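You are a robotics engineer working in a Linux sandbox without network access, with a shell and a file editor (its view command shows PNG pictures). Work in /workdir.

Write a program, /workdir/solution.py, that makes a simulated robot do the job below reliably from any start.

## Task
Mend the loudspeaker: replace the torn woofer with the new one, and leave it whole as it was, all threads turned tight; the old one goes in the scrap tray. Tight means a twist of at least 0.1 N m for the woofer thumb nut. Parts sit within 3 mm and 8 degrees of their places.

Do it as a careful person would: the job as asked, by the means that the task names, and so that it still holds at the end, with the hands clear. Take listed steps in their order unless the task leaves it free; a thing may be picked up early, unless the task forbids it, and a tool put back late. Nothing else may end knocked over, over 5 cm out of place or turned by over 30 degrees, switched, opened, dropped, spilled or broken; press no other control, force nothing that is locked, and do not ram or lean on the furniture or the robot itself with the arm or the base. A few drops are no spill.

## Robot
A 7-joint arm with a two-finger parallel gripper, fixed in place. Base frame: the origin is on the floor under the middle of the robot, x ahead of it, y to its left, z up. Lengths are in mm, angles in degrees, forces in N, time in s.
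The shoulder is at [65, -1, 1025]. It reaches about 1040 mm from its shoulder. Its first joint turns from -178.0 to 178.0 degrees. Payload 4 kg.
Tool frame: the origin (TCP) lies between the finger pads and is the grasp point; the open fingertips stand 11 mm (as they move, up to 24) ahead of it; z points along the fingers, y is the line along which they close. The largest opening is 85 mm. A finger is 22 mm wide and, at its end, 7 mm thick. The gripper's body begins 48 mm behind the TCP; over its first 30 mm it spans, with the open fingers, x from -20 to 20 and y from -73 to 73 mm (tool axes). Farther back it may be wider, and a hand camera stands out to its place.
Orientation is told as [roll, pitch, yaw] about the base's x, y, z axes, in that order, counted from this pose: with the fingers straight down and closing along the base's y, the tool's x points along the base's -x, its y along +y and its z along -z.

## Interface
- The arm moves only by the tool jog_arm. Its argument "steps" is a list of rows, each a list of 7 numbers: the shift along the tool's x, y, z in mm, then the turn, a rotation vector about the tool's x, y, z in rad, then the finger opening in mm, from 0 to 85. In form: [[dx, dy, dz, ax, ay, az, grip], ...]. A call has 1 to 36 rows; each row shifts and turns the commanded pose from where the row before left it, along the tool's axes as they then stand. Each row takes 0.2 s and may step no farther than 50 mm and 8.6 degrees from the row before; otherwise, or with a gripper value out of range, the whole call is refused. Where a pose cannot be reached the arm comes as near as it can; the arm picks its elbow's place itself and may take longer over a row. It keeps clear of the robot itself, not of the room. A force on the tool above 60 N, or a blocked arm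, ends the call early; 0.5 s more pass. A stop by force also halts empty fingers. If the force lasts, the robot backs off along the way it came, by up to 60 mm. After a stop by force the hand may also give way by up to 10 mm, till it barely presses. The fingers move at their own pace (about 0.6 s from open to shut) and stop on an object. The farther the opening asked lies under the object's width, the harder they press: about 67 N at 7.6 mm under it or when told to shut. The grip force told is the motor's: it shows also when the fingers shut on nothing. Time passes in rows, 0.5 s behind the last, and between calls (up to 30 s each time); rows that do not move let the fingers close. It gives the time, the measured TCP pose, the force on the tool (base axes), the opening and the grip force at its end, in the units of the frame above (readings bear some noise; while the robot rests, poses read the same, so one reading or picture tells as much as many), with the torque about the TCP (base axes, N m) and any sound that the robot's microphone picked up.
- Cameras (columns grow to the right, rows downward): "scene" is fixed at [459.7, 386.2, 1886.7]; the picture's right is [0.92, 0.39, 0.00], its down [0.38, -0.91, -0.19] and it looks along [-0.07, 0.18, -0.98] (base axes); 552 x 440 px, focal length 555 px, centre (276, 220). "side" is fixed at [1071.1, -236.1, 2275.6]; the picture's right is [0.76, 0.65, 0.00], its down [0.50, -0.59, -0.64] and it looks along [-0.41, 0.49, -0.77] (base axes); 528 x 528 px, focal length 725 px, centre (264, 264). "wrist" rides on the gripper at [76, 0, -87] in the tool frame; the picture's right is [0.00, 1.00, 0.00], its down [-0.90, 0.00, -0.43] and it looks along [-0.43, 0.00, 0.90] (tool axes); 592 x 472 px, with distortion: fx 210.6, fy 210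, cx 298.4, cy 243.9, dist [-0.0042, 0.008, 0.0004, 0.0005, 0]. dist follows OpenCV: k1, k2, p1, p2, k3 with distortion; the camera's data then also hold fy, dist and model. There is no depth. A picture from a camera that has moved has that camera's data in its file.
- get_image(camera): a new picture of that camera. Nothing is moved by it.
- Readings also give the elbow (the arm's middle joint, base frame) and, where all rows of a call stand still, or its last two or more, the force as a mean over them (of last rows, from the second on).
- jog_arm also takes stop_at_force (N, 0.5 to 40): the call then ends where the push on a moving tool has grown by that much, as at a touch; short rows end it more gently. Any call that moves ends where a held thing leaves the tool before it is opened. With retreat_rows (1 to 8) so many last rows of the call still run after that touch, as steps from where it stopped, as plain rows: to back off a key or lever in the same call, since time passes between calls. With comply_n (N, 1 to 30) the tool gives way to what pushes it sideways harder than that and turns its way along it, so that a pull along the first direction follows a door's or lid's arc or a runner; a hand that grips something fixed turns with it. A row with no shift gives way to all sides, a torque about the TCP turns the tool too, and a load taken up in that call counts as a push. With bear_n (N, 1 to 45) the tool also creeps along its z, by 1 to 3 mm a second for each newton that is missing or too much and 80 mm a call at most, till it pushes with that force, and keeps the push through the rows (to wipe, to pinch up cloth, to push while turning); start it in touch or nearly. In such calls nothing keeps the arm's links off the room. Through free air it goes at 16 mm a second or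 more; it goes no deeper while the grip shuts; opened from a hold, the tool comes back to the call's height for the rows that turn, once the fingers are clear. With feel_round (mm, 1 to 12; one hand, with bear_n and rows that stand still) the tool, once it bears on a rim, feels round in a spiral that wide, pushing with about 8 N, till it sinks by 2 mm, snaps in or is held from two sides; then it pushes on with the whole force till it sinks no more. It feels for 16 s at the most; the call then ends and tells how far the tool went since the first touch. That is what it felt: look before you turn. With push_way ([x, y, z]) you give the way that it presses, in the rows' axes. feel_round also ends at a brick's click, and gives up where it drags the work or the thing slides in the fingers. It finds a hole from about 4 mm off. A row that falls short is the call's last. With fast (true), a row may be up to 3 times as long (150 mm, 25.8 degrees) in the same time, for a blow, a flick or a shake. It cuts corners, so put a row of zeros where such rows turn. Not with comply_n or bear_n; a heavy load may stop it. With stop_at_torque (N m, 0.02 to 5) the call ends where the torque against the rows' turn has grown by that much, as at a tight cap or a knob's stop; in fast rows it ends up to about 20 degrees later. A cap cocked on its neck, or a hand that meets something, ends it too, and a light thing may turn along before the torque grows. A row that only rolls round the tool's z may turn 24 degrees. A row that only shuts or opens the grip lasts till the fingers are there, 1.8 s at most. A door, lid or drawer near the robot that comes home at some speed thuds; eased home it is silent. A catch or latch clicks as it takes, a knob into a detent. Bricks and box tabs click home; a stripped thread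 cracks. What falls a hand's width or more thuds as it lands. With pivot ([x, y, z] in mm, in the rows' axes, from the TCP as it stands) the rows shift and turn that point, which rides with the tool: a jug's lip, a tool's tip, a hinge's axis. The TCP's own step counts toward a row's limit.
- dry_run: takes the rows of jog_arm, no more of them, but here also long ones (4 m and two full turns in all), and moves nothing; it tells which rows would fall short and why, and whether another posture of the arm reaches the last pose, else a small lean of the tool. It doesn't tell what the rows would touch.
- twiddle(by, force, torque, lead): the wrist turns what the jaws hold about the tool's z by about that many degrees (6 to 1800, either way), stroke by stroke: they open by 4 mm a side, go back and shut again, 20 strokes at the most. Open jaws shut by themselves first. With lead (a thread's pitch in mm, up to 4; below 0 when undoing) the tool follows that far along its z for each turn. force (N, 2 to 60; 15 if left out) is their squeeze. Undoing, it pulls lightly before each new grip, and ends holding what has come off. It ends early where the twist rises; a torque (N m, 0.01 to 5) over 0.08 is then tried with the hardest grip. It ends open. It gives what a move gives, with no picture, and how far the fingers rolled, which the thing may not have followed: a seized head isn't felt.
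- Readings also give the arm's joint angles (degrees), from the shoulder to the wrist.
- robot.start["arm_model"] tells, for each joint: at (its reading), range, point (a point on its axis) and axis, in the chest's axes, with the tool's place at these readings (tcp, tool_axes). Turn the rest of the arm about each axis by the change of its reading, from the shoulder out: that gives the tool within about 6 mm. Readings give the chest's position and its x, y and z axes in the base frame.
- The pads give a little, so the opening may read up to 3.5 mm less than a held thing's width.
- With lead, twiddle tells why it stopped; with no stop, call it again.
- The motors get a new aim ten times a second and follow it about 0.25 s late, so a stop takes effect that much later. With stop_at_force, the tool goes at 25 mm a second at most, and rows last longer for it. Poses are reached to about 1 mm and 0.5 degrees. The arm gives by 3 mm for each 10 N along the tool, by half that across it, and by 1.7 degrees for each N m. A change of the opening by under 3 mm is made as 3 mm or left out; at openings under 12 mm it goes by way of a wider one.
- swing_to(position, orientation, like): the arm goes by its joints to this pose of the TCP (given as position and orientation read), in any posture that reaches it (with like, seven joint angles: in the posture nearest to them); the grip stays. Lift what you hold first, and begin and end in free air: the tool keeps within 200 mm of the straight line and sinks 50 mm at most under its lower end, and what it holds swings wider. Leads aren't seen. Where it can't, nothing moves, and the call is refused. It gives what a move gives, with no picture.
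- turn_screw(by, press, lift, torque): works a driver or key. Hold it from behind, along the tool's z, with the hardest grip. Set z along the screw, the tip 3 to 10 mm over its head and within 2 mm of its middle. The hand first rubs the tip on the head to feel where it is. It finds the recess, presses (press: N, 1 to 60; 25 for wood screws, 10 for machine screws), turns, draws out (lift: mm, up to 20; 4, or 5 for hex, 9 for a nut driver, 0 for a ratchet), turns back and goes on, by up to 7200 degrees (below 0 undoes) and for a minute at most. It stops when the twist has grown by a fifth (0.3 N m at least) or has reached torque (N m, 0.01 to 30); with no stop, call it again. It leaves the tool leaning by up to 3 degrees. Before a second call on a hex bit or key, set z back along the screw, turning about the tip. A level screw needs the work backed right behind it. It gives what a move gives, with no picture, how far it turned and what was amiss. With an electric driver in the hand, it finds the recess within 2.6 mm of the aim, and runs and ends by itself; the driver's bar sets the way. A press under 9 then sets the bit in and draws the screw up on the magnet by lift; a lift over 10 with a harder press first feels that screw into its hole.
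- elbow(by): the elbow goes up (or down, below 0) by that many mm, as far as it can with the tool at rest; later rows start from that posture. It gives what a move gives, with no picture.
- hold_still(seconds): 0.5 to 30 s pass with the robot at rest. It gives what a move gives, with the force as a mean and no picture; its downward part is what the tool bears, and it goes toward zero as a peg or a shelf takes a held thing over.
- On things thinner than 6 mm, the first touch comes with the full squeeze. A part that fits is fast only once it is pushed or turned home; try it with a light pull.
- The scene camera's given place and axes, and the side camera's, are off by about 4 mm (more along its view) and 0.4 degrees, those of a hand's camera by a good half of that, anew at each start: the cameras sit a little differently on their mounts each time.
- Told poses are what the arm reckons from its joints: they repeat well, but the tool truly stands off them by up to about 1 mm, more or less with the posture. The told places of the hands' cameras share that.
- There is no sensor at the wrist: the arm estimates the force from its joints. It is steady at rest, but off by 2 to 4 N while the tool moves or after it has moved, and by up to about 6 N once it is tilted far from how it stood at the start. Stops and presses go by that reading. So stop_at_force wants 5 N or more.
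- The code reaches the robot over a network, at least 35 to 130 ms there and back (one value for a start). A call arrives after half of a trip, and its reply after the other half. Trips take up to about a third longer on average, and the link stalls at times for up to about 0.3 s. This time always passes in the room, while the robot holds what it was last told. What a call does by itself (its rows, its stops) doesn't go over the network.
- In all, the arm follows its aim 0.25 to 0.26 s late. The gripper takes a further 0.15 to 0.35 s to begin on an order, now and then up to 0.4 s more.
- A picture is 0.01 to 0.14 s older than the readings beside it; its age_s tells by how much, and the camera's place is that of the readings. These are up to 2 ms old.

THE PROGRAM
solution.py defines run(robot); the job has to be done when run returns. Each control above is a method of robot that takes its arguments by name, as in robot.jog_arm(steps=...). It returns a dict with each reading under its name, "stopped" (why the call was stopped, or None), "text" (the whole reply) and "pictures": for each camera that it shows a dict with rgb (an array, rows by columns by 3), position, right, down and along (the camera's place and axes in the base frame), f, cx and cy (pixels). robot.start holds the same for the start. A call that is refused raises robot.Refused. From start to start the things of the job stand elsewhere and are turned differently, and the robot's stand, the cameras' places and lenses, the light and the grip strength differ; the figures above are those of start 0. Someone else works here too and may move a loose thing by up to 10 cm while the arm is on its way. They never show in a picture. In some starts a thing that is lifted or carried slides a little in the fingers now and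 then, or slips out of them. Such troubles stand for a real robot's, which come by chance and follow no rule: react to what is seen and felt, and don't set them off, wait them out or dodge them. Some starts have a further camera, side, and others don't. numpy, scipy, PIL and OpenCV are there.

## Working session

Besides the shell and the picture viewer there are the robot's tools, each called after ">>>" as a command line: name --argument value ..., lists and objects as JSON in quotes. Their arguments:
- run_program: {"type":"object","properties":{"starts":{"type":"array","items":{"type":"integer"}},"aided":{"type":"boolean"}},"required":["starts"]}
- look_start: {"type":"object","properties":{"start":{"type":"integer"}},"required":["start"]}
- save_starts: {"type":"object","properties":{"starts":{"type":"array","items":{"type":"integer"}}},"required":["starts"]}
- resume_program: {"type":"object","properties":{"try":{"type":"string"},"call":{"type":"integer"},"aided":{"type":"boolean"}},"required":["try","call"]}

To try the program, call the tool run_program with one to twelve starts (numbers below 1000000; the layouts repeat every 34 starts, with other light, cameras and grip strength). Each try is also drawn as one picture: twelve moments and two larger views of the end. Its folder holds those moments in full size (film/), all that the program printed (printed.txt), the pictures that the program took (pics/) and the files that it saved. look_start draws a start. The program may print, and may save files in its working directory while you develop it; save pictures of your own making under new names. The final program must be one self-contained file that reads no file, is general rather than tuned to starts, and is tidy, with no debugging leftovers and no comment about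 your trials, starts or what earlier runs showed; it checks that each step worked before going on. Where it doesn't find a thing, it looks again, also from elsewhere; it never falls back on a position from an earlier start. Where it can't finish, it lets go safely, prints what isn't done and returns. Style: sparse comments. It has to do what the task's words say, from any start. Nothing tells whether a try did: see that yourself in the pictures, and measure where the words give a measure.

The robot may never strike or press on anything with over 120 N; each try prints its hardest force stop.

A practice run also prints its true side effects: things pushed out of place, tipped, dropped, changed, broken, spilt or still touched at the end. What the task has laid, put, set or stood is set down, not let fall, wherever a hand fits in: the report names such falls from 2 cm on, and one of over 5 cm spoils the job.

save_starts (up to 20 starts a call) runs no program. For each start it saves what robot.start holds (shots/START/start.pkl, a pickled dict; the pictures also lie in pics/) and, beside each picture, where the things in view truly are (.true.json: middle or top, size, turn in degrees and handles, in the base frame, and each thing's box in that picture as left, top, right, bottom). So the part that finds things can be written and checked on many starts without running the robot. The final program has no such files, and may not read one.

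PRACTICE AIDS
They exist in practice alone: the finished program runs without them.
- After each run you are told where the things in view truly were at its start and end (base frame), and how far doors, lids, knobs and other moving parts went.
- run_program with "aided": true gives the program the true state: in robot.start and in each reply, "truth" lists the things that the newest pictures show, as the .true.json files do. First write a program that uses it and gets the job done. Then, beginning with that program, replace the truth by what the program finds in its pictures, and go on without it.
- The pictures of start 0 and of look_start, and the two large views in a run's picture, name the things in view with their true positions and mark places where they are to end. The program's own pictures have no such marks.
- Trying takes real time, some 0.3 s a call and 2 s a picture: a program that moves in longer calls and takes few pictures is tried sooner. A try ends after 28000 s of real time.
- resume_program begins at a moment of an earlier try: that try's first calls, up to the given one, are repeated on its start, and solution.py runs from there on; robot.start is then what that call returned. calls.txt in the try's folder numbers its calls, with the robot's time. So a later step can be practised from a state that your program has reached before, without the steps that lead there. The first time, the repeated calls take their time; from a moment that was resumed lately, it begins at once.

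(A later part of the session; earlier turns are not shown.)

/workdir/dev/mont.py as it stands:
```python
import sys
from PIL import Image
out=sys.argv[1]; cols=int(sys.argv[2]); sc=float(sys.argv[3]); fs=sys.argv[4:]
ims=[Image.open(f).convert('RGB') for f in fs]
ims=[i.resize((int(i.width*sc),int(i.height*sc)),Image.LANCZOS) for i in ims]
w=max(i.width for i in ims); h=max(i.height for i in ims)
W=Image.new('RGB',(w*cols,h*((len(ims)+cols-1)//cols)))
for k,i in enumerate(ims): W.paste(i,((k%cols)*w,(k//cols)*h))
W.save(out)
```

>>> run_program --starts '[2,10,19,27,31,12]' --aided true

```text
start 2: the program ran to its end; ended at 73 s after 58 calls; force stops 0; side effects: none; picture: runs/007_start2/film.png
truly, at the start (base frame, mm): new woofer middle [410.0, 550.0, 790.0], turned 3.0 degrees; woofer thumb nut middle [464.0, 361.0, 872.0], turned -45.0 degrees; woofer thumb nut middle [537.0, 434.0, 872.0], turned -45.0 degrees; woofer thumb nut middle [537.0, 287.0, 872.0], turned -45.0 degrees; woofer thumb nut middle [611.0, 361.0, 872.0], turned -45.0 degrees; speaker guard middle [537.0, 361.0, 878.0], turned -45.0 degrees; torn woofer middle [537.0, 361.0, 840.0], turned -45.0 degrees; scrap tray top [764.0, 156.0, 763.0], turned -45.0 degrees; loudspeaker middle [566.0, 332.0, 816.0], turned -45.0 degrees; repair board middle [534.0, 336.0, 754.0], turned -45.0 degrees
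truly, at the end (base frame, mm): new woofer middle [410.0, 550.0, 790.0], turned 3.0 degrees; woofer thumb nut middle [464.0, 361.0, 872.0], turned -45.0 degrees; woofer thumb nut middle [537.0, 434.0, 872.0], turned -45.0 degrees; woofer thumb nut middle [537.0, 287.0, 872.0], turned -45.0 degrees; woofer thumb nut middle [611.0, 361.0, 872.0], turned -45.0 degrees; speaker guard middle [181.0, 641.0, 774.0], turned -45.0 degrees; torn woofer middle [537.0, 361.0, 840.0], turned -45.0 degrees; scrap tray top [764.0, 156.0, 763.0], turned -45.0 degrees; pencil middle [524.0, 664.0, 753.0], turned -45.0 degrees; pencil middle [507.0, 681.0, 753.0], turned -45.0 degrees; pencil middle [541.0, 647.0, 753.0], turned -45.0 degrees; pencil middle [490.0, 698.0, 753.0], turned -45.0 degrees; label cassette middle [424.0, 735.0, 774.0], turned -45.0 degrees; loudspeaker middle [566.0, 332.0, 816.0], turned -45.0 degrees; repair board middle [534.0, 336.0, 754.0], turned -45.0 degrees; label printer print key middle [578.0, 854.0, 836.0], slid to -0.0 (shut 0.0, open 3.0)
truly, parts that move: heavy stapler lever turns from 0 (shut) to 32 (open) degrees: -0 at the start, -0 to -0 on the way, -0 at the end; postal scale tare key slides from 0 (shut) to 3 (open) mm: -0 at the start, -0 to -0 on the way, -0 at the end; postal scale pan slides from 0 (shut) to 12 (open) mm: 0.5 at the start, 0.5 to 0.5 on the way, 0.5 at the end; label printer print key slides from 0 (shut) to 3 (open) mm: -0 at the start, -0 to -0 on the way, -0 at the end
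 0.0, -134.9] F [-1.1, -0.7, -1.3] T [0.03, -0.11, 0.01] gap 85.1 0.1 j7 7.7 
go t 49.5 p [523.8, 346.1, 929.7] [0.0, -0.2, -45.0] F [-1.5, 0.1, -1.5] T [-0.01, -0.23, -0.01] gap 85.1 0.0 j7 87.3 
go t 52.6 p [522.8, 347.0, 950.3] [-0.3, 0.1, -135.1] F [-1.4, -0.8, -0.3] T [0.11, -0.17, -0.11] gap 85.1 0.0 j7 8.1 
go t 54.3 p [374.2, 509.8, 950.4] [0.2, 0.1, -134.9] F [-0.5, -2.1, 0.9] T [0.35, -0.16, -0.05] gap 85.1 0.1 j7 -13.9 
   truth [([410.0, 550.0, 790.0], 3.0, 0)]
go t 56.2 p [410.4, 550.7, 870.4] [0.0, -0.1, -177.0] F [-1.4, -2.3, -1.1] T [0.37, -0.18, -0.05] gap 36.5 0.1 j7 -51.2 
   truth [([410.0, 550.0, 790.0], 3.0, 0)]
go t 57.2 p [409.7, 549.7, 851.2] [0.0, -0.1, -176.8] F [-2.0, -0.4, 0.8] T [0.2, -0.28, -0.08] gap 36.5 0.1 j7 -50.9 
go t 58.8 p [410.3, 549.6, 828.4] [0.0, -0.1, -176.8] F [-0.2, 0.1, 0.3] T [-0.01, 0.05, 0.14] gap 36.5 0.1 j7 -50.8 
fingers t 60.0 p [409.9, 550.7, 828.9] [-0.1, -0.1, -176.8] F [0.2, 2.1, 0.2] T [0.07, 0.02, 0.09] gap 22.0 48.0 j7 -50.8 
   truth [([410.0, 550.0, 790.0], 3.0, 0)]
go t 61.1 p [409.6, 548.0, 857.2] [0.4, -0.3, -176.8] F [-1.1, -2.2, -7.2] T [0.4, 0.01, 0.04] gap 22.0 48.2 j7 -51.0 
   truth [([410.0, 549.0, 822.0], 3.0, 0)]
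go t 62.6 p [410.1, 550.1, 960.6] [0.0, -0.1, -176.8] F [-0.9, -0.2, -5.7] T [0.09, 0.0, -0.01] gap 22.0 48.0 j7 -51.9 
   truth [([410.0, 550.0, 922.0], 3.0, 0)]
go t 64.7 p [410.1, 550.1, 960.5] [-0.1, -0.1, -134.9] F [-2.0, -1.2, -5.6] T [0.19, -0.29, -0.05] gap 22.0 47.9 j7 -12.2 
go t 66.0 p [465.5, 432.3, 960.6] [-0.3, -0.1, -134.8] F [-2.0, 0.1, -4.8] T [0.12, -0.2, 0.01] gap 22.0 47.7 j7 -1.7 
   truth [([467.0, 431.0, 921.0], 45.0, 0)]
go t 67.9 p [409.9, 550.4, 961.4] [0.0, 0.5, -176.6] F [-0.6, -1.3, -4.1] T [0.24, -0.04, -0.05] gap 22.0 47.9 j7 -51.6 
go t 69.3 p [409.5, 549.7, 840.5] [-0.2, 0.1, -176.6] F [-1.2, -1.1, -5.6] T [0.31, -0.1, 0.03] gap 22.0 47.8 j7 -50.7 
   truth [([410.0, 549.0, 801.0], 4.0, 0)]
go t 71.0 p [410.2, 550.1, 828.6] [-0.1, 0.1, -177.1] F [-0.5, -1.1, -1.4] T [0.15, -0.09, 0.08] gap 22.0 47.2 j7 -51.2 ["stopped in row 1: the force on the tool changed by as much as was asked; the commanded pose now lies on the row's line, as far along as the tool got"]
fingers t 72.2 p [410.3, 550.2, 828.9] [-0.1, 0.1, -177.1] F [-0.1, -1.2, 0.7] T [0.26, 0.04, 0.03] gap 36.5 0.0 j7 -51.2 
go t 73.3 p [409.8, 550.1, 900.5] [-0.1, 0.1, -177.1] F [-2.3, -0.7, -1.1] T [0.15, -0.26, -0.08] gap 36.1 0.0 j7 -51.7 
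   truth [([410.0, 550.0, 790.0], 3.0, 0)]

start 10: the program ran to its end; ended at 73 s after 58 calls; force stops 0; side effects: none; picture: runs/007_start10/film.png
truly, at the start (base frame, mm): new woofer middle [417.0, 537.0, 790.0], turned 109.0 degrees; woofer thumb nut middle [464.0, 361.0, 872.0], turned -45.0 degrees; woofer thumb nut middle [537.0, 434.0, 872.0], turned -45.0 degrees; woofer thumb nut middle [537.0, 287.0, 872.0], turned -45.0 degrees; woofer thumb nut middle [611.0, 361.0, 872.0], turned -45.0 degrees; speaker guard middle [537.0, 361.0, 878.0], turned -45.0 degrees; torn woofer middle [537.0, 361.0, 840.0], turned -45.0 degrees; scrap tray top [764.0, 156.0, 763.0], turned -45.0 degrees
truly, at the end (base frame, mm): new woofer middle [417.0, 537.0, 790.0], turned 109.0 degrees; woofer thumb nut middle [464.0, 361.0, 872.0], turned -45.0 degrees; woofer thumb nut middle [537.0, 434.0, 872.0], turned -45.0 degrees; woofer thumb nut middle [537.0, 287.0, 872.0], turned -45.0 degrees; woofer thumb nut middle [611.0, 361.0, 872.0], turned -45.0 degrees; speaker guard middle [181.0, 640.0, 774.0], turned -45.0 degrees; torn woofer middle [537.0, 361.0, 840.0], turned -45.0 degrees; scrap tray top [764.0, 156.0, 763.0], turned -45.0 degrees; pencil middle [541.0, 647.0, 753.0], turned -45.0 degrees; pencil middle [524.0, 664.0, 753.0], turned -45.0 degrees; pencil middle [507.0, 681.0, 753.0], turned -45.0 degrees; pencil middle [490.0, 698.0, 753.0], turned -45.0 degrees; label cassette middle [424.0, 735.0, 774.0], turned -45.0 degrees; loudspeaker middle [566.0, 332.0, 816.0], turned -45.0 degrees; repair board middle [534.0, 336.0, 754.0], turned -45.0 degrees; label printer print key middle [578.0, 854.0, 836.0], slid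 to -0.0 (shut 0.0, open 3.0)
truly, parts that move: heavy stapler lever turns from 0 (shut) to 32 (open) degrees: -0 at the start, -0 to -0 on the way, -0 at the end; postal scale tare key slides from 0 (shut) to 3 (open) mm: -0 at the start, -0 to -0 on the way, -0 at the end; postal scale power key slides from 0 (shut) to 3 (open) mm: -0 at the start, -0 to -0 on the way, -0 at the end; label printer print key slides from 0 (shut) to 3 (open) mm: -0 at the start, -0 to -0 on the way, -0 at the end
[0.0, 0.0, -135.0] F [-1.0, -1.0, -0.2] T [0.3, -0.18, 0.28] gap 85.2 0.0 j7 7.3 
go t 51.0 p [523.5, 346.4, 929.9] [0.0, -0.2, -45.0] F [-0.1, 0.0, 0.1] T [-0.04, 0.23, 0.14] gap 85.2 0.1 j7 86.9 
go t 54.0 p [522.6, 347.0, 950.6] [-0.3, 0.1, -135.2] F [-0.8, 0.5, 0.2] T [0.02, -0.15, -0.05] gap 85.2 0.1 j7 6.7 
go t 55.6 p [374.9, 509.4, 949.9] [0.3, 0.0, -135.1] F [-0.5, -0.4, -0.1] T [0.14, 0.03, 0.34] gap 85.2 0.0 j7 -15.1 
   truth [([417.0, 537.0, 790.0], 109.0, 0)]
go t 57.6 p [417.3, 537.4, 869.8] [0.1, 0.0, -161.1] F [-1.3, -1.0, 0.1] T [0.19, -0.13, 0.16] gap 36.9 0.1 j7 -36.5 
   truth [([417.0, 537.0, 790.0], 109.0, 0)]
go t 58.5 p [417.6, 537.5, 851.1] [0.1, 0.1, -161.0] F [-1.6, -0.1, 0.8] T [0.08, -0.27, 0.07] gap 36.9 0.1 j7 -36.5 
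go t 59.9 p [417.2, 537.4, 827.9] [0.1, 0.0, -161.1] F [-1.1, -0.8, 0.7] T [0.19, -0.21, 0.33] gap 36.9 0.1 j7 -36.5 
fingers t 61.3 p [417.1, 537.6, 828.0] [0.1, 0.0, -161.0] F [-1.2, -0.2, 1.5] T [0.14, -0.22, 0.28] gap 22.0 56.9 j7 -36.5 
   truth [([417.0, 537.0, 790.0], 109.0, 0)]
go t 62.2 p [417.0, 535.3, 858.0] [0.3, -0.2, -161.1] F [-1.0, -0.3, -6.2] T [0.22, -0.01, 0.02] gap 22.0 57.0 j7 -36.5 
   truth [([417.0, 535.0, 820.0], 109.0, 0)]
go t 63.6 p [417.4, 536.7, 960.4] [0.2, 0.0, -161.1] F [0.1, 0.2, -4.5] T [0.13, 0.03, 0.11] gap 22.0 56.1 j7 -36.7 
   truth [([417.0, 537.0, 923.0], 109.0, 0)]
go t 65.1 p [417.3, 537.4, 959.9] [0.0, -0.1, -135.1] F [-0.6, -0.6, -3.8] T [0.11, 0.1, -0.03] gap 22.0 56.6 j7 -12.3 
go t 66.3 p [466.2, 431.2, 960.7] [-0.2, -0.1, -135.2] F [-0.7, 0.1, -3.8] T [0.19, -0.06, 0.25] gap 22.0 57.2 j7 -2.4 
   truth [([466.0, 431.0, 923.0], 135.0, 0)]
go t 67.8 p [416.7, 536.9, 959.5] [0.2, 0.1, -160.9] F [-0.5, -1.0, -4.9] T [0.14, 0.02, 0.11] gap 22.0 56.6 j7 -35.9 
go t 68.9 p [417.3, 538.1, 841.6] [-0.2, 0.3, -160.8] F [0.0, -0.3, -3.4] T [0.25, 0.02, 0.01] gap 22.0 56.8 j7 -35.5 
   truth [([417.0, 538.0, 803.0], 109.0, 0)]
go t 70.5 p [417.0, 537.1, 827.8] [0.0, 0.1, -160.7] F [-0.6, -0.1, -2.1] T [0.23, -0.12, 0.23] gap 22.0 56.5 j7 -35.5 ["stopped in row 1: the force on the tool changed by as much as was asked; the commanded pose now lies on the row's line, as far along as the tool got"]
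fingers t 71.8 p [417.1, 537.2, 828.1] [0.0, 0.2, -160.7] F [-0.7, -0.4, 1.0] T [0.16, -0.01, 0.14] gap 36.0 0.0 j7 -35.5 
go t 72.7 p [416.9, 537.1, 900.4] [0.0, 0.0, -161.3] F [-0.8, -0.9, 0.0] T [0.16, -0.06, 0.12] gap 36.0 0.0 j7 -36.1 
   truth [([417.0, 537.0, 790.0], 109.0, 0)]

start 19: the program ran to its end; ended at 69 s after 58 calls; force stops 0; side effects: none; picture: runs/007_start19/film.png
truly, at the start (base frame, mm): new woofer middle [434.0, 470.0, 790.0], turned 23.0 degrees; woofer thumb nut middle [535.0, 290.0, 872.0], turned -45.0 degrees; woofer thumb nut middle [608.0, 364.0, 872.0], turned -45.0 degrees; woofer thumb nut middle [608.0, 216.0, 872.0], turned -45.0 degrees; woofer thumb nut middle [682.0, 290.0, 872.0], turned -45.0 degrees; speaker guard middle [608.0, 290.0, 878.0], turned -45.0 degrees; torn woofer middle [608.0, 290.0, 840.0], turned -45.0 degrees; scrap tray top [834.0, 85.0, 763.0], turned -45.0 degrees; loudspeaker middle [636.0, 262.0, 816.0], turned -45.0 degrees; repair board middle [605.0, 265.0, 754.0], turned -45.0 degrees
truly, at the end (base frame, mm): new woofer middle [434.0, 470.0, 790.0], turned 23.0 degrees; woofer thumb nut middle [535.0, 290.0, 872.0], turned -45.0 degrees; woofer thumb nut middle [608.0, 364.0, 872.0], turned -45.0 degrees; woofer thumb nut middle [608.0, 216.0, 872.0], turned -45.0 degrees; woofer thumb nut middle [682.0, 290.0, 872.0], turned -45.0 degrees; speaker guard middle [252.0, 570.0, 774.0], turned -45.0 degrees; torn woofer middle [608.0, 290.0, 840.0], turned -45.0 degrees; scrap tray top [834.0, 85.0, 763.0], turned -45.0 degrees; label cassette middle [495.0, 665.0, 774.0], turned -45.0 degrees; pencil middle [578.0, 610.0, 753.0], turned -45.0 degrees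; pencil middle [561.0, 627.0, 753.0], turned -45.0 degrees; pencil middle [595.0, 593.0, 753.0], turned -45.0 degrees; pencil middle [612.0, 576.0, 753.0], turned -45.0 degrees; repair board middle [605.0, 265.0, 754.0], turned -45.0 degrees; loudspeaker middle [636.0, 262.0, 816.0], turned -45.0 degrees; parcel middle [334.0, 786.0, 785.0], turned -45.0 degrees
truly, parts that move: heavy stapler lever turns from 0 (shut) to 32 (open) degrees: -0 at the start, -0 to -0 on the way, -0 at the end; postal scale tare key slides from 0 (shut) to 3 (open) mm: -0 at the start, -0 to -0 on the way, -0 at the end
-0.1, -134.8] F [1.1, -0.4, -0.3] T [0.06, 0.18, -0.02] gap 85.0 0.0 j7 17.6 
go t 47.6 p [594.2, 275.0, 928.2] [-0.1, 0.1, -44.9] F [-0.8, -0.9, 0.6] T [0.27, -0.05, -0.23] gap 85.0 0.1 j7 98.1 
go t 50.6 p [594.3, 275.1, 948.0] [-0.2, 0.0, -135.1] F [1.0, -0.5, 1.0] T [0.18, 0.05, -0.2] gap 85.0 0.1 j7 16.8 
go t 52.2 p [445.8, 437.3, 949.0] [0.1, 0.0, -135.0] F [-0.9, -1.4, -0.7] T [0.25, -0.14, -0.18] gap 85.0 0.1 j7 -5.0 
   truth [([434.0, 470.0, 790.0], 23.0, 0)]
go t 53.9 p [433.7, 469.0, 868.8] [-0.1, -0.2, -157.0] F [0.2, -1.3, 1.0] T [0.16, 0.06, -0.11] gap 35.9 0.0 j7 -26.4 
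   truth [([434.0, 470.0, 790.0], 23.0, 0)]
go t 54.8 p [434.1, 469.4, 849.4] [-0.2, -0.2, -156.9] F [-0.5, -2.4, 1.4] T [0.32, -0.04, -0.08] gap 35.9 0.0 j7 -26.3 
go t 56.2 p [434.3, 469.2, 827.1] [-0.1, -0.2, -156.9] F [0.4, -0.7, 0.2] T [0.07, 0.1, 0.01] gap 35.9 0.1 j7 -26.3 
fingers t 57.4 p [434.4, 469.1, 827.1] [-0.1, -0.2, -156.9] F [0.8, -0.7, 0.8] T [0.0, 0.18, 0.01] gap 21.8 52.5 j7 -26.2 
   truth [([434.0, 470.0, 790.0], 23.0, 0)]
go t 58.4 p [434.4, 469.4, 859.4] [-0.1, -0.1, -156.9] F [0.1, -0.7, -3.2] T [0.24, 0.05, -0.17] gap 21.8 52.7 j7 -26.4 
   truth [([434.0, 470.0, 822.0], 23.0, 0)]
go t 59.8 p [434.6, 469.0, 959.1] [-0.1, -0.2, -157.0] F [-0.4, -1.7, -4.7] T [0.27, -0.06, -0.19] gap 21.8 52.8 j7 -26.8 
   truth [([435.0, 470.0, 922.0], 23.0, 0)]
go t 61.1 p [435.6, 468.5, 959.2] [-0.3, -0.1, -135.1] F [0.3, -0.4, -4.1] T [0.21, 0.03, -0.09] gap 21.8 52.8 j7 -6.8 
go t 62.5 p [538.1, 359.2, 959.0] [-0.4, -0.2, -135.1] F [0.3, -0.6, -3.1] T [0.28, 0.04, -0.09] gap 21.8 52.7 j7 7.5 
   truth [([537.0, 360.0, 922.0], 45.0, 0)]
go t 64.0 p [435.0, 468.9, 959.1] [0.0, -0.1, -157.2] F [1.0, -1.9, -4.3] T [0.21, 0.2, -0.22] gap 21.8 52.7 j7 -27.4 
go t 65.1 p [434.1, 469.1, 838.6] [-0.2, 0.0, -157.0] F [-0.3, 0.1, -3.4] T [0.07, -0.01, -0.06] gap 21.8 52.3 j7 -27.0 
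   truth [([434.0, 469.0, 802.0], 23.0, 0)]
go t 66.7 p [434.3, 469.3, 827.0] [-0.1, -0.1, -157.0] F [0.6, -0.7, -2.3] T [0.19, 0.13, 0.05] gap 21.8 52.7 j7 -27.1 ["stopped in row 1: the force on the tool changed by as much as was asked; the commanded pose now lies on the row's line, as far along as the tool got"]
fingers t 67.7 p [434.4, 469.4, 827.2] [-0.1, 0.0, -157.0] F [0.6, -0.9, 0.3] T [0.27, 0.19, -0.05] gap 35.9 0.1 j7 -27.1 
go t 68.6 p [434.2, 469.5, 900.0] [-0.1, 0.0, -157.0] F [0.3, -1.5, -0.5] T [0.32, 0.02, -0.16] gap 35.9 0.2 j7 -27.3 
   truth [([434.0, 470.0, 790.0], 23.0, 0)]

start 27: the program ran to its end; ended at 76 s after 58 calls; force stops 0; side effects: none; picture: runs/007_start27/film.png
truly, at the start (base frame, mm): new woofer middle [720.0, -14.0, 790.0], turned 77.0 degrees; woofer thumb nut middle [583.0, -173.0, 872.0], turned -90.0 degrees; woofer thumb nut middle [687.0, -173.0, 872.0], turned -90.0 degrees; woofer thumb nut middle [583.0, -277.0, 872.0], turned -90.0 degrees; woofer thumb nut middle [687.0, -277.0, 872.0], turned -90.0 degrees; speaker guard middle [635.0, -225.0, 878.0], turned -90.0 degrees; torn woofer middle [635.0, -225.0, 840.0], turned -90.0 degrees; scrap tray top [650.0, -530.0, 763.0], turned -90.0 degrees; loudspeaker middle [635.0, -265.0, 816.0], turned -90.0 degrees
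truly, at the end (base frame, mm): new woofer middle [674.0, 40.0, 790.0], turned 78.0 degrees; woofer thumb nut middle [583.0, -173.0, 872.0], turned -90.0 degrees; woofer thumb nut middle [687.0, -173.0, 872.0], turned -90.0 degrees; woofer thumb nut middle [583.0, -277.0, 872.0], turned -90.0 degrees; woofer thumb nut middle [687.0, -277.0, 872.0], turned -90.0 degrees; speaker guard middle [579.0, 227.0, 774.0], turned -90.0 degrees; torn woofer middle [635.0, -225.0, 840.0], turned -90.0 degrees; scrap tray top [650.0, -530.0, 763.0], turned -90.0 degrees; label cassette middle [820.0, 120.0, 774.0], turned -90.0 degrees; pencil middle [840.0, 47.0, 753.0], turned -90.0 degrees; pencil middle [840.0, 23.0, 753.0], turned -90.0 degrees; pencil middle [840.0, -1.0, 753.0], turned -90.0 degrees; pencil middle [840.0, -25.0, 753.0], turned -90.0 degrees; repair board middle [615.0, -240.0, 754.0], turned -90.0 degrees; parcel middle [792.0, 320.0, 785.0], turned -90.0 degrees; loudspeaker middle [635.0, -265.0, 816.0], turned -90.0 degrees
truly, parts that move: heavy stapler lever turns from 0 (shut) to 32 (open) degrees: -0 at the start, -0 to -0 on the way, -0 at the end; postal scale tare key slides from 0 (shut) to 3 (open) mm: -0 at the start, -0 to -0 on the way, -0 at the end; label printer print key slides from 0 (shut) to 3 (open) mm: -0 at the start, -0 to -0 on the way, -0 at the end
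 
go t 50.6 p [614.7, -224.4, 930.1] [0.1, -0.1, 179.8] F [0.5, 0.0, 0.9] T [0.14, -0.06, -0.03] gap 85.3 0.1 j7 22.2 
go t 53.7 p [614.5, -225.5, 930.6] [0.1, -0.1, -90.1] F [0.0, 0.9, 1.5] T [0.12, -0.01, -0.13] gap 85.3 0.1 j7 103.2 
go t 57.0 p [614.6, -224.3, 950.7] [0.2, 0.0, 179.8] F [0.6, 1.1, 1.9] T [-0.07, -0.03, 0.03] gap 85.3 0.1 j7 22.0 
go t 58.6 p [624.9, -4.3, 951.4] [0.4, 0.1, 179.8] F [-0.9, -0.5, 0.7] T [0.2, -0.19, -0.05] gap 85.3 0.1 j7 0.0 
   truth [([720.0, -14.0, 790.0], 77.0, 0)]
go t 60.4 p [720.2, -14.3, 870.6] [-0.1, -0.1, 166.9] F [1.9, 0.1, 2.0] T [0.01, 0.05, 0.15] gap 36.5 0.1 j7 -10.4 
   truth [([674.0, 41.0, 790.0], 78.0, 0)]
go t 61.6 p [673.7, 40.9, 851.0] [-0.1, 0.1, 166.9] F [0.2, 0.2, 1.4] T [0.21, -0.29, -0.1] gap 36.5 0.0 j7 -15.2 
go t 63.1 p [674.3, 40.6, 828.4] [0.0, 0.1, 166.9] F [-0.6, -0.1, 2.5] T [-0.07, -0.15, -0.09] gap 36.5 0.1 j7 -15.1 
fingers t 64.2 p [674.5, 41.4, 828.8] [0.0, 0.1, 166.9] F [-0.3, 1.6, 2.9] T [-0.07, -0.2, -0.16] gap 22.0 38.7 j7 -15.2 
   truth [([674.0, 41.0, 790.0], 78.0, 0)]
go t 65.3 p [673.6, 41.1, 860.8] [0.0, 0.1, 166.9] F [0.8, -0.1, -2.6] T [0.18, 0.1, 0.05] gap 22.0 38.8 j7 -15.3 
   truth [([673.0, 41.0, 822.0], 78.0, 0)]
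go t 66.6 p [673.7, 40.6, 959.9] [0.0, -0.1, 166.9] F [0.9, -0.8, -4.0] T [0.38, -0.04, -0.03] gap 22.0 38.8 j7 -15.5 
   truth [([673.0, 40.0, 921.0], 78.0, 0)]
go t 67.8 p [674.2, 41.3, 960.4] [0.1, 0.0, 179.9] F [0.8, 0.4, -2.4] T [0.12, 0.04, -0.15] gap 22.0 39.2 j7 -3.6 
go t 69.2 p [634.7, -125.4, 960.6] [-0.1, 0.1, 179.9] F [-0.9, 0.5, -4.9] T [-0.07, -0.26, -0.01] gap 22.0 38.6 j7 12.7 
   truth [([634.0, -126.0, 922.0], 91.0, 0)]
go t 70.7 p [673.8, 40.6, 960.0] [0.2, 0.1, 166.9] F [-0.7, -0.4, -4.0] T [0.28, -0.1, -0.07] gap 22.0 39.0 j7 -15.5 
go t 72.0 p [674.1, 40.8, 839.9] [0.0, 0.1, 167.1] F [1.3, 0.3, -3.8] T [0.15, -0.05, 0.12] gap 22.0 38.8 j7 -15.0 
   truth [([674.0, 41.0, 801.0], 78.0, 0)]
go t 73.7 p [674.8, 40.6, 828.7] [0.0, 0.2, 167.0] F [-0.5, -0.5, -0.3] T [0.1, -0.29, -0.01] gap 22.0 39.2 j7 -15.0 ["stopped in row 1: the force on the tool changed by as much as was asked; the commanded pose now lies on the row's line, as far along as the tool got"]
fingers t 74.8 p [674.8, 40.6, 828.9] [0.0, 0.2, 167.0] F [-0.4, -0.5, 2.2] T [0.17, -0.21, -0.02] gap 36.5 0.1 j7 -15.0 
go t 75.8 p [672.9, 41.0, 899.7] [0.1, 0.0, 167.0] F [-0.3, -0.7, -1.1] T [-0.04, -0.01, -0.08] gap 36.5 0.1 j7 -15.2 
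   truth [([674.0, 40.0, 790.0], 78.0, 0)]

start 31: the program ran to its end; ended at 75 s after 58 calls; force stops 0; side effects: none; picture: runs/007_start31/film.png
truly, at the start (base frame, mm): new woofer middle [-7.0, 580.0, 790.0], turned 5.0 degrees; woofer thumb nut middle [123.0, 433.0, 872.0], turned 0.0 degrees; woofer thumb nut middle [123.0, 537.0, 872.0], turned 0.0 degrees; woofer thumb nut middle [227.0, 433.0, 872.0], turned 0.0 degrees; woofer thumb nut middle [227.0, 537.0, 872.0], turned 0.0 degrees; speaker guard middle [175.0, 485.0, 878.0], turned 0.0 degrees; torn woofer middle [175.0, 485.0, 840.0], turned 0.0 degrees; scrap tray top [480.0, 500.0, 763.0], turned 0.0 degrees; loudspeaker middle [215.0, 485.0, 816.0], turned 0.0 degrees; repair board middle [190.0, 465.0, 754.0], turned 0.0 degrees
truly, at the end (base frame, mm): new woofer middle [-7.0, 580.0, 790.0], turned 5.0 degrees; woofer thumb nut middle [123.0, 433.0, 872.0], turned 0.0 degrees; woofer thumb nut middle [123.0, 537.0, 872.0], turned 0.0 degrees; woofer thumb nut middle [227.0, 433.0, 872.0], turned 0.0 degrees; woofer thumb nut middle [227.0, 537.0, 872.0], turned 0.0 degrees; speaker guard middle [-276.0, 432.0, 774.0], turned 0.0 degrees; torn woofer middle [175.0, 485.0, 840.0], turned 0.0 degrees; scrap tray top [480.0, 500.0, 763.0], turned 0.0 degrees; pencil middle [-25.0, 690.0, 753.0], turned 0.0 degrees; pencil middle [-49.0, 690.0, 753.0], turned 0.0 degrees; pencil middle [-73.0, 690.0, 753.0], turned 0.0 degrees; pencil middle [-97.0, 690.0, 753.0], turned 0.0 degrees; label cassette middle [-170.0, 670.0, 774.0], turned 0.0 degrees; loudspeaker middle [215.0, 485.0, 816.0], turned 0.0 degrees; repair board middle [190.0, 465.0, 754.0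], turned 0.0 degrees; label printer print key middle [-145.0, 863.0, 836.0], slid to -0.0 (shut 0.0, open 3.0)
truly, parts that move: heavy stapler lever turns from 0 (shut) to 32 (open) degrees: -0 at the start, -0 to -0 on the way, -0 at the end; postal scale tare key slides from 0 (shut) to 3 (open) mm: -0 at the start, -0 to -0 on the way, -0 at the end; postal scale power key slides from 0 (shut) to 3 (open) mm: -0 at the start, -0 to -0 on the way, -0 at the end; label printer print key slides from 0 (shut) to 3 (open) mm: -0 at the start, -0 to -0 on the way, -0 at the end
 0.27] gap 85.2 0.0 j7 -84.1 
go t 48.1 p [175.8, 464.8, 928.6] [-0.2, 0.2, -89.9] F [0.5, 1.4, -0.6] T [-0.43, 0.11, 0.07] gap 85.2 0.1 j7 -6.8 
go t 51.2 p [176.0, 464.6, 928.8] [0.4, 0.3, 0.2] F [0.6, 1.0, 0.6] T [-0.18, -0.01, 0.02] gap 85.2 0.0 j7 70.0 
go t 54.4 p [175.4, 464.1, 948.8] [-0.1, 0.3, -90.0] F [0.4, -0.3, 0.0] T [0.03, 0.03, -0.05] gap 85.2 0.0 j7 -5.9 
go t 56.1 p [-44.4, 474.8, 949.6] [0.1, 0.3, -89.9] F [0.5, 0.9, -0.6] T [-0.11, 0.19, 0.09] gap 85.2 0.1 j7 -32.5 
   truth [([-7.0, 580.0, 790.0], 5.0, 0)]
go t 58.2 p [-6.2, 579.8, 869.7] [-0.1, 0.1, -85.2] F [0.1, 1.0, 0.1] T [-0.05, -0.06, 0.11] gap 36.4 0.1 j7 -21.3 
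   truth [([-7.0, 580.0, 790.0], 5.0, 0)]
go t 59.4 p [-7.1, 580.1, 850.4] [-0.1, 0.1, -85.2] F [0.4, 0.6, 0.2] T [-0.03, -0.04, 0.02] gap 36.4 0.0 j7 -21.9 
go t 60.9 p [-6.9, 579.5, 828.1] [-0.1, 0.1, -85.2] F [0.2, 0.7, 0.1] T [-0.11, 0.09, 0.19] gap 36.4 0.0 j7 -22.5 
fingers t 62.2 p [-6.5, 579.8, 828.1] [-0.1, 0.1, -85.2] F [1.7, 0.8, -0.2] T [-0.05, 0.03, 0.2] gap 22.0 44.1 j7 -22.5 
   truth [([-7.0, 580.0, 790.0], 5.0, 0)]
go t 63.3 p [-6.2, 579.2, 859.9] [-0.1, 0.0, -85.2] F [0.6, 0.8, -5.1] T [-0.17, 0.15, 0.16] gap 22.0 43.8 j7 -21.4 
   truth [([-7.0, 580.0, 822.0], 5.0, 0)]
go t 64.7 p [-6.0, 578.6, 959.8] [-0.1, 0.0, -85.2] F [0.5, 0.0, -5.1] T [-0.07, 0.07, -0.07] gap 22.0 43.9 j7 -18.6 
   truth [([-7.0, 579.0, 922.0], 5.0, 0)]
go t 65.9 p [-6.2, 578.8, 959.9] [-0.1, 0.0, -90.1] F [0.2, 0.7, -4.5] T [-0.13, -0.13, 0.17] gap 22.0 43.5 j7 -23.0 
go t 67.3 p [75.6, 483.7, 959.1] [-0.1, 0.0, -90.1] F [0.2, 0.6, -4.2] T [-0.16, 0.07, 0.15] gap 22.0 43.6 j7 -17.6 
   truth [([75.0, 484.0, 921.0], 0.0, 0)]
go t 68.7 p [-6.1, 579.8, 959.6] [-0.1, 0.3, -85.0] F [0.5, 0.8, -4.3] T [-0.12, 0.04, 0.18] gap 22.0 44.4 j7 -18.0 
go t 70.1 p [-6.5, 579.6, 840.0] [-0.2, 0.2, -85.0] F [0.4, 0.6, -5.3] T [0.01, 0.08, 0.08] gap 22.0 44.1 j7 -22.3 
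   truth [([-7.0, 580.0, 802.0], 5.0, 0)]
go t 71.9 p [-6.9, 579.7, 828.2] [-0.1, 0.2, -85.0] F [0.3, 0.1, -1.8] T [0.05, 0.2, 0.13] gap 22.0 43.8 j7 -22.6 ["stopped in row 1: the force on the tool changed by as much as was asked; the commanded pose now lies on the row's line, as far along as the tool got"]
fingers t 73.3 p [-6.9, 579.7, 828.3] [-0.1, 0.2, -85.0] F [-0.1, 0.3, 0.6] T [-0.01, 0.07, 0.17] gap 36.4 0.1 j7 -22.6 
go t 75.1 p [-7.0, 579.6, 899.2] [-0.1, 0.2, -85.0] F [0.7, 1.5, 1.1] T [-0.09, 0.13, 0.1] gap 36.4 0.0 j7 -20.1 
   truth [([-7.0, 580.0, 790.0], 5.0, 0)]

start 12: the program ran to its end; ended at 69 s after 58 calls; force stops 0; side effects: none; picture: runs/007_start12/film.png
truly, at the start (base frame, mm): new woofer middle [325.0, 420.0, 790.0], turned -142.0 degrees; woofer thumb nut middle [428.0, 325.0, 872.0], turned -45.0 degrees; woofer thumb nut middle [502.0, 399.0, 872.0], turned -45.0 degrees; woofer thumb nut middle [502.0, 252.0, 872.0], turned -45.0 degrees; woofer thumb nut middle [576.0, 325.0, 872.0], turned -45.0 degrees; speaker guard middle [502.0, 325.0, 878.0], turned -45.0 degrees; torn woofer middle [502.0, 325.0, 840.0], turned -45.0 degrees; scrap tray top [728.0, 120.0, 763.0], turned -45.0 degrees
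truly, at the end (base frame, mm): new woofer middle [325.0, 420.0, 790.0], turned -142.0 degrees; woofer thumb nut middle [428.0, 325.0, 872.0], turned -45.0 degrees; woofer thumb nut middle [502.0, 399.0, 872.0], turned -45.0 degrees; woofer thumb nut middle [502.0, 252.0, 872.0], turned -45.0 degrees; woofer thumb nut middle [576.0, 325.0, 872.0], turned -45.0 degrees; speaker guard middle [146.0, 605.0, 774.0], turned -45.0 degrees; torn woofer middle [502.0, 325.0, 840.0], turned -45.0 degrees; scrap tray top [728.0, 120.0, 763.0], turned -45.0 degrees; repair board middle [498.0, 301.0, 754.0], turned -45.0 degrees; loudspeaker middle [530.0, 297.0, 816.0], turned -45.0 degrees; pencil middle [506.0, 612.0, 753.0], turned -45.0 degrees; pencil middle [489.0, 629.0, 753.0], turned -45.0 degrees; pencil middle [472.0, 646.0, 753.0], turned -45.0 degrees; pencil middle [455.0, 663.0, 753.0], turned -45.0 degrees; label cassette middle [389.0, 700.0, 774.0], turned -45.0 degrees; parcel middle [228.0, 822.0, 785.0], turned -45.0 degrees
truly, parts that move: heavy stapler lever turns from 0 (shut) to 32 (open) degrees: -0 at the start, -0 to -0 on the way, -0 at the end; postal scale tare key slides from 0 (shut) to 3 (open) mm: -0 at the start, -0 to -0 on the way, -0 at the end
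134.9] F [0.0, 0.2, 0.4] T [-0.08, 0.15, 0.0] gap 85.1 0.1 j7 7.6 
go t 48.3 p [487.9, 311.3, 929.5] [0.4, 0.2, -44.5] F [0.1, -1.0, 0.9] T [0.18, 0.14, -0.05] gap 85.1 0.0 j7 86.5 
go t 51.3 p [488.0, 311.2, 950.1] [-0.4, 0.0, -134.9] F [0.7, -0.9, -0.6] T [0.14, 0.16, -0.09] gap 85.1 0.1 j7 8.0 
go t 53.2 p [338.7, 473.9, 950.3] [0.0, 0.0, -134.8] F [1.1, -0.7, 1.7] T [0.08, 0.21, -0.08] gap 85.1 0.0 j7 -16.4 
   truth [([325.0, 420.0, 790.0], -142.0, 0)]
go t 54.9 p [325.3, 420.3, 870.7] [-0.2, 0.2, -141.8] F [0.8, 0.0, 0.6] T [0.02, 0.15, -0.12] gap 35.6 0.1 j7 -21.3 
   truth [([325.0, 420.0, 790.0], -142.0, 0)]
go t 55.7 p [324.5, 420.6, 850.5] [-0.1, 0.2, -141.7] F [-1.0, -0.8, 2.5] T [-0.01, -0.07, -0.25] gap 35.6 0.0 j7 -21.4 
go t 57.1 p [324.8, 420.4, 828.3] [-0.1, 0.2, -141.7] F [-0.5, -0.8, 3.1] T [0.11, 0.04, -0.07] gap 35.6 0.0 j7 -21.6 
fingers t 58.6 p [325.0, 420.4, 828.6] [-0.2, 0.2, -141.8] F [-0.5, -0.7, 2.6] T [0.07, 0.03, -0.06] gap 22.1 41.3 j7 -21.5 
   truth [([325.0, 420.0, 790.0], -142.0, 0)]
go t 59.5 p [325.3, 419.8, 860.3] [-0.1, 0.1, -141.8] F [-1.5, 1.0, -5.8] T [-0.24, 0.01, -0.13] gap 22.1 41.6 j7 -21.4 
   truth [([325.0, 420.0, 822.0], -142.0, 0)]
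go t 60.7 p [324.8, 419.9, 960.5] [-0.1, 0.1, -141.8] F [-1.3, -0.7, -5.1] T [0.06, -0.1, -0.08] gap 22.1 41.8 j7 -21.1 
   truth [([325.0, 420.0, 922.0], -142.0, 0)]
go t 61.5 p [324.8, 420.4, 960.4] [-0.1, 0.1, -134.9] F [0.0, 0.0, -4.9] T [0.02, -0.06, -0.04] gap 22.1 41.5 j7 -15.0 
go t 62.7 p [430.9, 395.7, 959.6] [-0.2, 0.1, -134.9] F [-1.1, -0.3, -3.3] T [0.01, -0.13, 0.05] gap 22.1 41.6 j7 -2.8 
   truth [([431.0, 396.0, 921.0], -135.0, 0)]
go t 63.9 p [324.7, 419.5, 960.9] [0.0, 0.2, -141.8] F [-0.3, -0.7, -3.7] T [0.09, 0.11, 0.03] gap 22.1 41.5 j7 -20.7 
go t 65.0 p [325.3, 420.7, 839.9] [-0.1, 0.2, -141.7] F [-0.2, -0.5, -4.2] T [0.07, 0.09, -0.17] gap 22.1 41.2 j7 -21.1 
   truth [([325.0, 420.0, 801.0], -142.0, 0)]
go t 66.5 p [324.7, 420.1, 828.5] [-0.1, 0.1, -141.7] F [0.3, -1.6, -1.3] T [0.04, 0.21, 0.06] gap 22.1 41.8 j7 -21.3 ["stopped in row 1: the force on the tool changed by as much as was asked; the commanded pose now lies on the row's line, as far along as the tool got"]
fingers t 67.7 p [324.7, 420.2, 828.6] [-0.1, 0.1, -141.7] F [0.3, -0.8, -1.5] T [0.13, 0.11, 0.05] gap 36.4 0.1 j7 -21.3 
go t 68.6 p [325.4, 420.1, 900.6] [-0.1, 0.2, -142.2] F [1.3, -1.4, 1.2] T [0.05, 0.36, -0.07] gap 36.4 0.2 j7 -21.5 
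   truth [([325.0, 420.0, 790.0], -142.0, 0)]
```

```bash
cd /workdir; for d in runs/0*; do echo $d $(ls -l --time-style=full-iso $d/p0.pkl $d/w7.pkl 2>/dev/null | awk '{print $7}'); done
```

```text
runs/003_start0
runs/004_start0
runs/005_start0
runs/006_start0
runs/007_start10 00:05:06.614492181 00:06:31.333891211
runs/007_start12 00:05:05.935513451 00:06:27.285466222
runs/007_start19 00:05:06.319815868 00:06:27.490068530
runs/007_start2 00:05:24.735057660 00:06:50.491849559
runs/007_start27 00:05:06.746163673 00:06:33.489380352
runs/007_start31 00:05:23.025830362 00:06:49.216286675
```

```bash
cd /workdir; for s in 2 10 19 27 31 12; do echo == $s; grep -v "^$" runs/007_start$s/printed.txt | sed -n '2,22p' | grep -E "truth|reach|heard|swing|^\[" | cut -c1-230; done; cd runs; python3 ../dev/mont.py ../m1.png 4 0.75 007_start{2,19,27,31}/{g0,s0,w1,w5}.png
```

```text
== 2
swing_to t 6.8 p [402.8, 259.9, 1119.8] [0.0, 0.1, -134.9] F [-2.7, -0.3, 0.3] T [0.02, -0.29, -0.04] gap 85.1 0.0 j7 8.0 
[36.8, 15.9, -0.3, 74.1, 0.1, 89.9, 8.0]
go t 25.3 p [536.8, 360.4, 914.2] [0.0, -0.1, -135.2] F [-2.5, 0.1, -0.8] T [0.02, -0.31, -0.04] gap 8.0 46.9 j7 7.3 ['heard: pop']
   truth [([538.0, 361.0, 925.0], -45.0, 0)]
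   truth [([357.0, 464.0, 924.0], -45.0, 0)]
   truth [([181.0, 641.0, 925.0], -45.0, 0)]
   truth [([181.0, 640.0, 787.0], -45.0, 0)]
== 10
swing_to t 8.3 p [403.0, 259.9, 1120.1] [-0.2, 0.1, -135.0] F [0.4, -0.9, 0.7] T [0.31, 0.21, 0.14] gap 85.2 0.0 j7 7.5 
[35.0, 16.0, -2.6, 73.9, 0.5, 90.0, 7.5]
go t 26.4 p [537.0, 359.2, 913.8] [0.1, -0.1, -135.0] F [-0.1, -0.9, -0.6] T [0.45, -0.15, -0.12] gap 7.6 56.9 j7 7.3 ['heard: pop']
   truth [([537.0, 361.0, 925.0], -45.0, 0)]
   truth [([357.0, 463.0, 924.0], -45.0, 0)]
   truth [([181.0, 640.0, 923.0], -45.0, 0)]
   truth [([181.0, 640.0, 784.0], -45.0, 0)]
== 19
swing_to t 7.2 p [440.1, 200.6, 1120.5] [-0.2, 0.0, -134.9] F [0.6, -1.5, -0.3] T [0.38, 0.15, -0.11] gap 85.0 0.1 j7 17.6 
[27.7, 15.9, 0.2, 74.0, -0.2, 90.1, 17.6]
go t 24.9 p [609.1, 290.0, 913.8] [0.3, -0.1, -135.0] F [0.5, -1.0, -0.6] T [0.17, 0.05, -0.15] gap 7.4 52.8 j7 16.9 ['heard: pop']
   truth [([608.0, 290.0, 925.0], -45.0, 0)]
   truth [([427.0, 393.0, 924.0], -45.0, 0)]
   truth [([252.0, 570.0, 923.0], -45.0, 0)]
   truth [([252.0, 571.0, 785.0], -45.0, 0)]
== 27
swing_to t 8.1 p [460.6, -156.5, 1120.3] [0.2, 0.1, 179.9] F [1.0, 0.8, 1.0] T [-0.04, -0.16, 0.07] gap 85.3 0.2 j7 21.2 
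[-21.8, 15.9, -0.5, 74.1, 0.4, 89.8, 21.2]
go t 27.2 p [634.8, -224.9, 914.2] [-0.2, -0.2, -179.8] F [0.5, 0.6, 0.0] T [-0.04, 0.12, -0.23] gap 8.1 38.5 j7 22.0 ['heard: pop']
   truth [([635.0, -225.0, 925.0], -90.0, 0)]
   truth [([580.0, -25.0, 925.0], -90.0, 0)]
   truth [([579.0, 225.0, 926.0], -90.0, 0)]
   truth [([579.0, 226.0, 788.0], -90.0, 0)]
== 31
swing_to t 5.9 p [159.3, 418.5, 1119.7] [0.0, 0.0, -89.8] F [1.6, -0.5, 0.3] T [0.13, 0.04, 0.18] gap 85.2 0.0 j7 13.6 
[75.8, 16.0, -0.9, 74.1, 0.2, 89.9, 13.6]
go t 24.7 p [174.3, 485.1, 913.8] [0.0, -0.1, -90.1] F [0.5, 0.7, -0.8] T [-0.09, 0.09, -0.11] gap 8.0 43.8 j7 11.9 ['heard: pop']
   truth [([175.0, 485.0, 925.0], 0.0, 0)]
   truth [([-25.0, 431.0, 925.0], 0.0, 0)]
   truth [([-275.0, 432.0, 924.0], 0.0, 0)]
   truth [([-276.0, 432.0, 787.0], 0.0, 0)]
== 12
swing_to t 7.3 p [405.9, 255.1, 1119.9] [0.2, 0.1, -134.9] F [0.3, -2.5, 1.1] T [0.41, 0.15, -0.07] gap 85.1 0.0 j7 8.9 
[36.7, 15.8, 0.5, 74.3, 0.0, 89.8, 8.9]
go t 24.2 p [502.5, 324.3, 913.2] [-0.1, -0.4, -135.2] F [0.2, -1.0, -0.5] T [0.01, -0.05, -0.05] gap 8.1 41.6 j7 7.8 ['heard: pop']
   truth [([502.0, 325.0, 925.0], -45.0, 0)]
   truth [([323.0, 428.0, 925.0], -45.0, 0)]
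   truth [([146.0, 605.0, 927.0], -45.0, 0)]
   truth [([146.0, 605.0, 788.0], -45.0, 0)]
```

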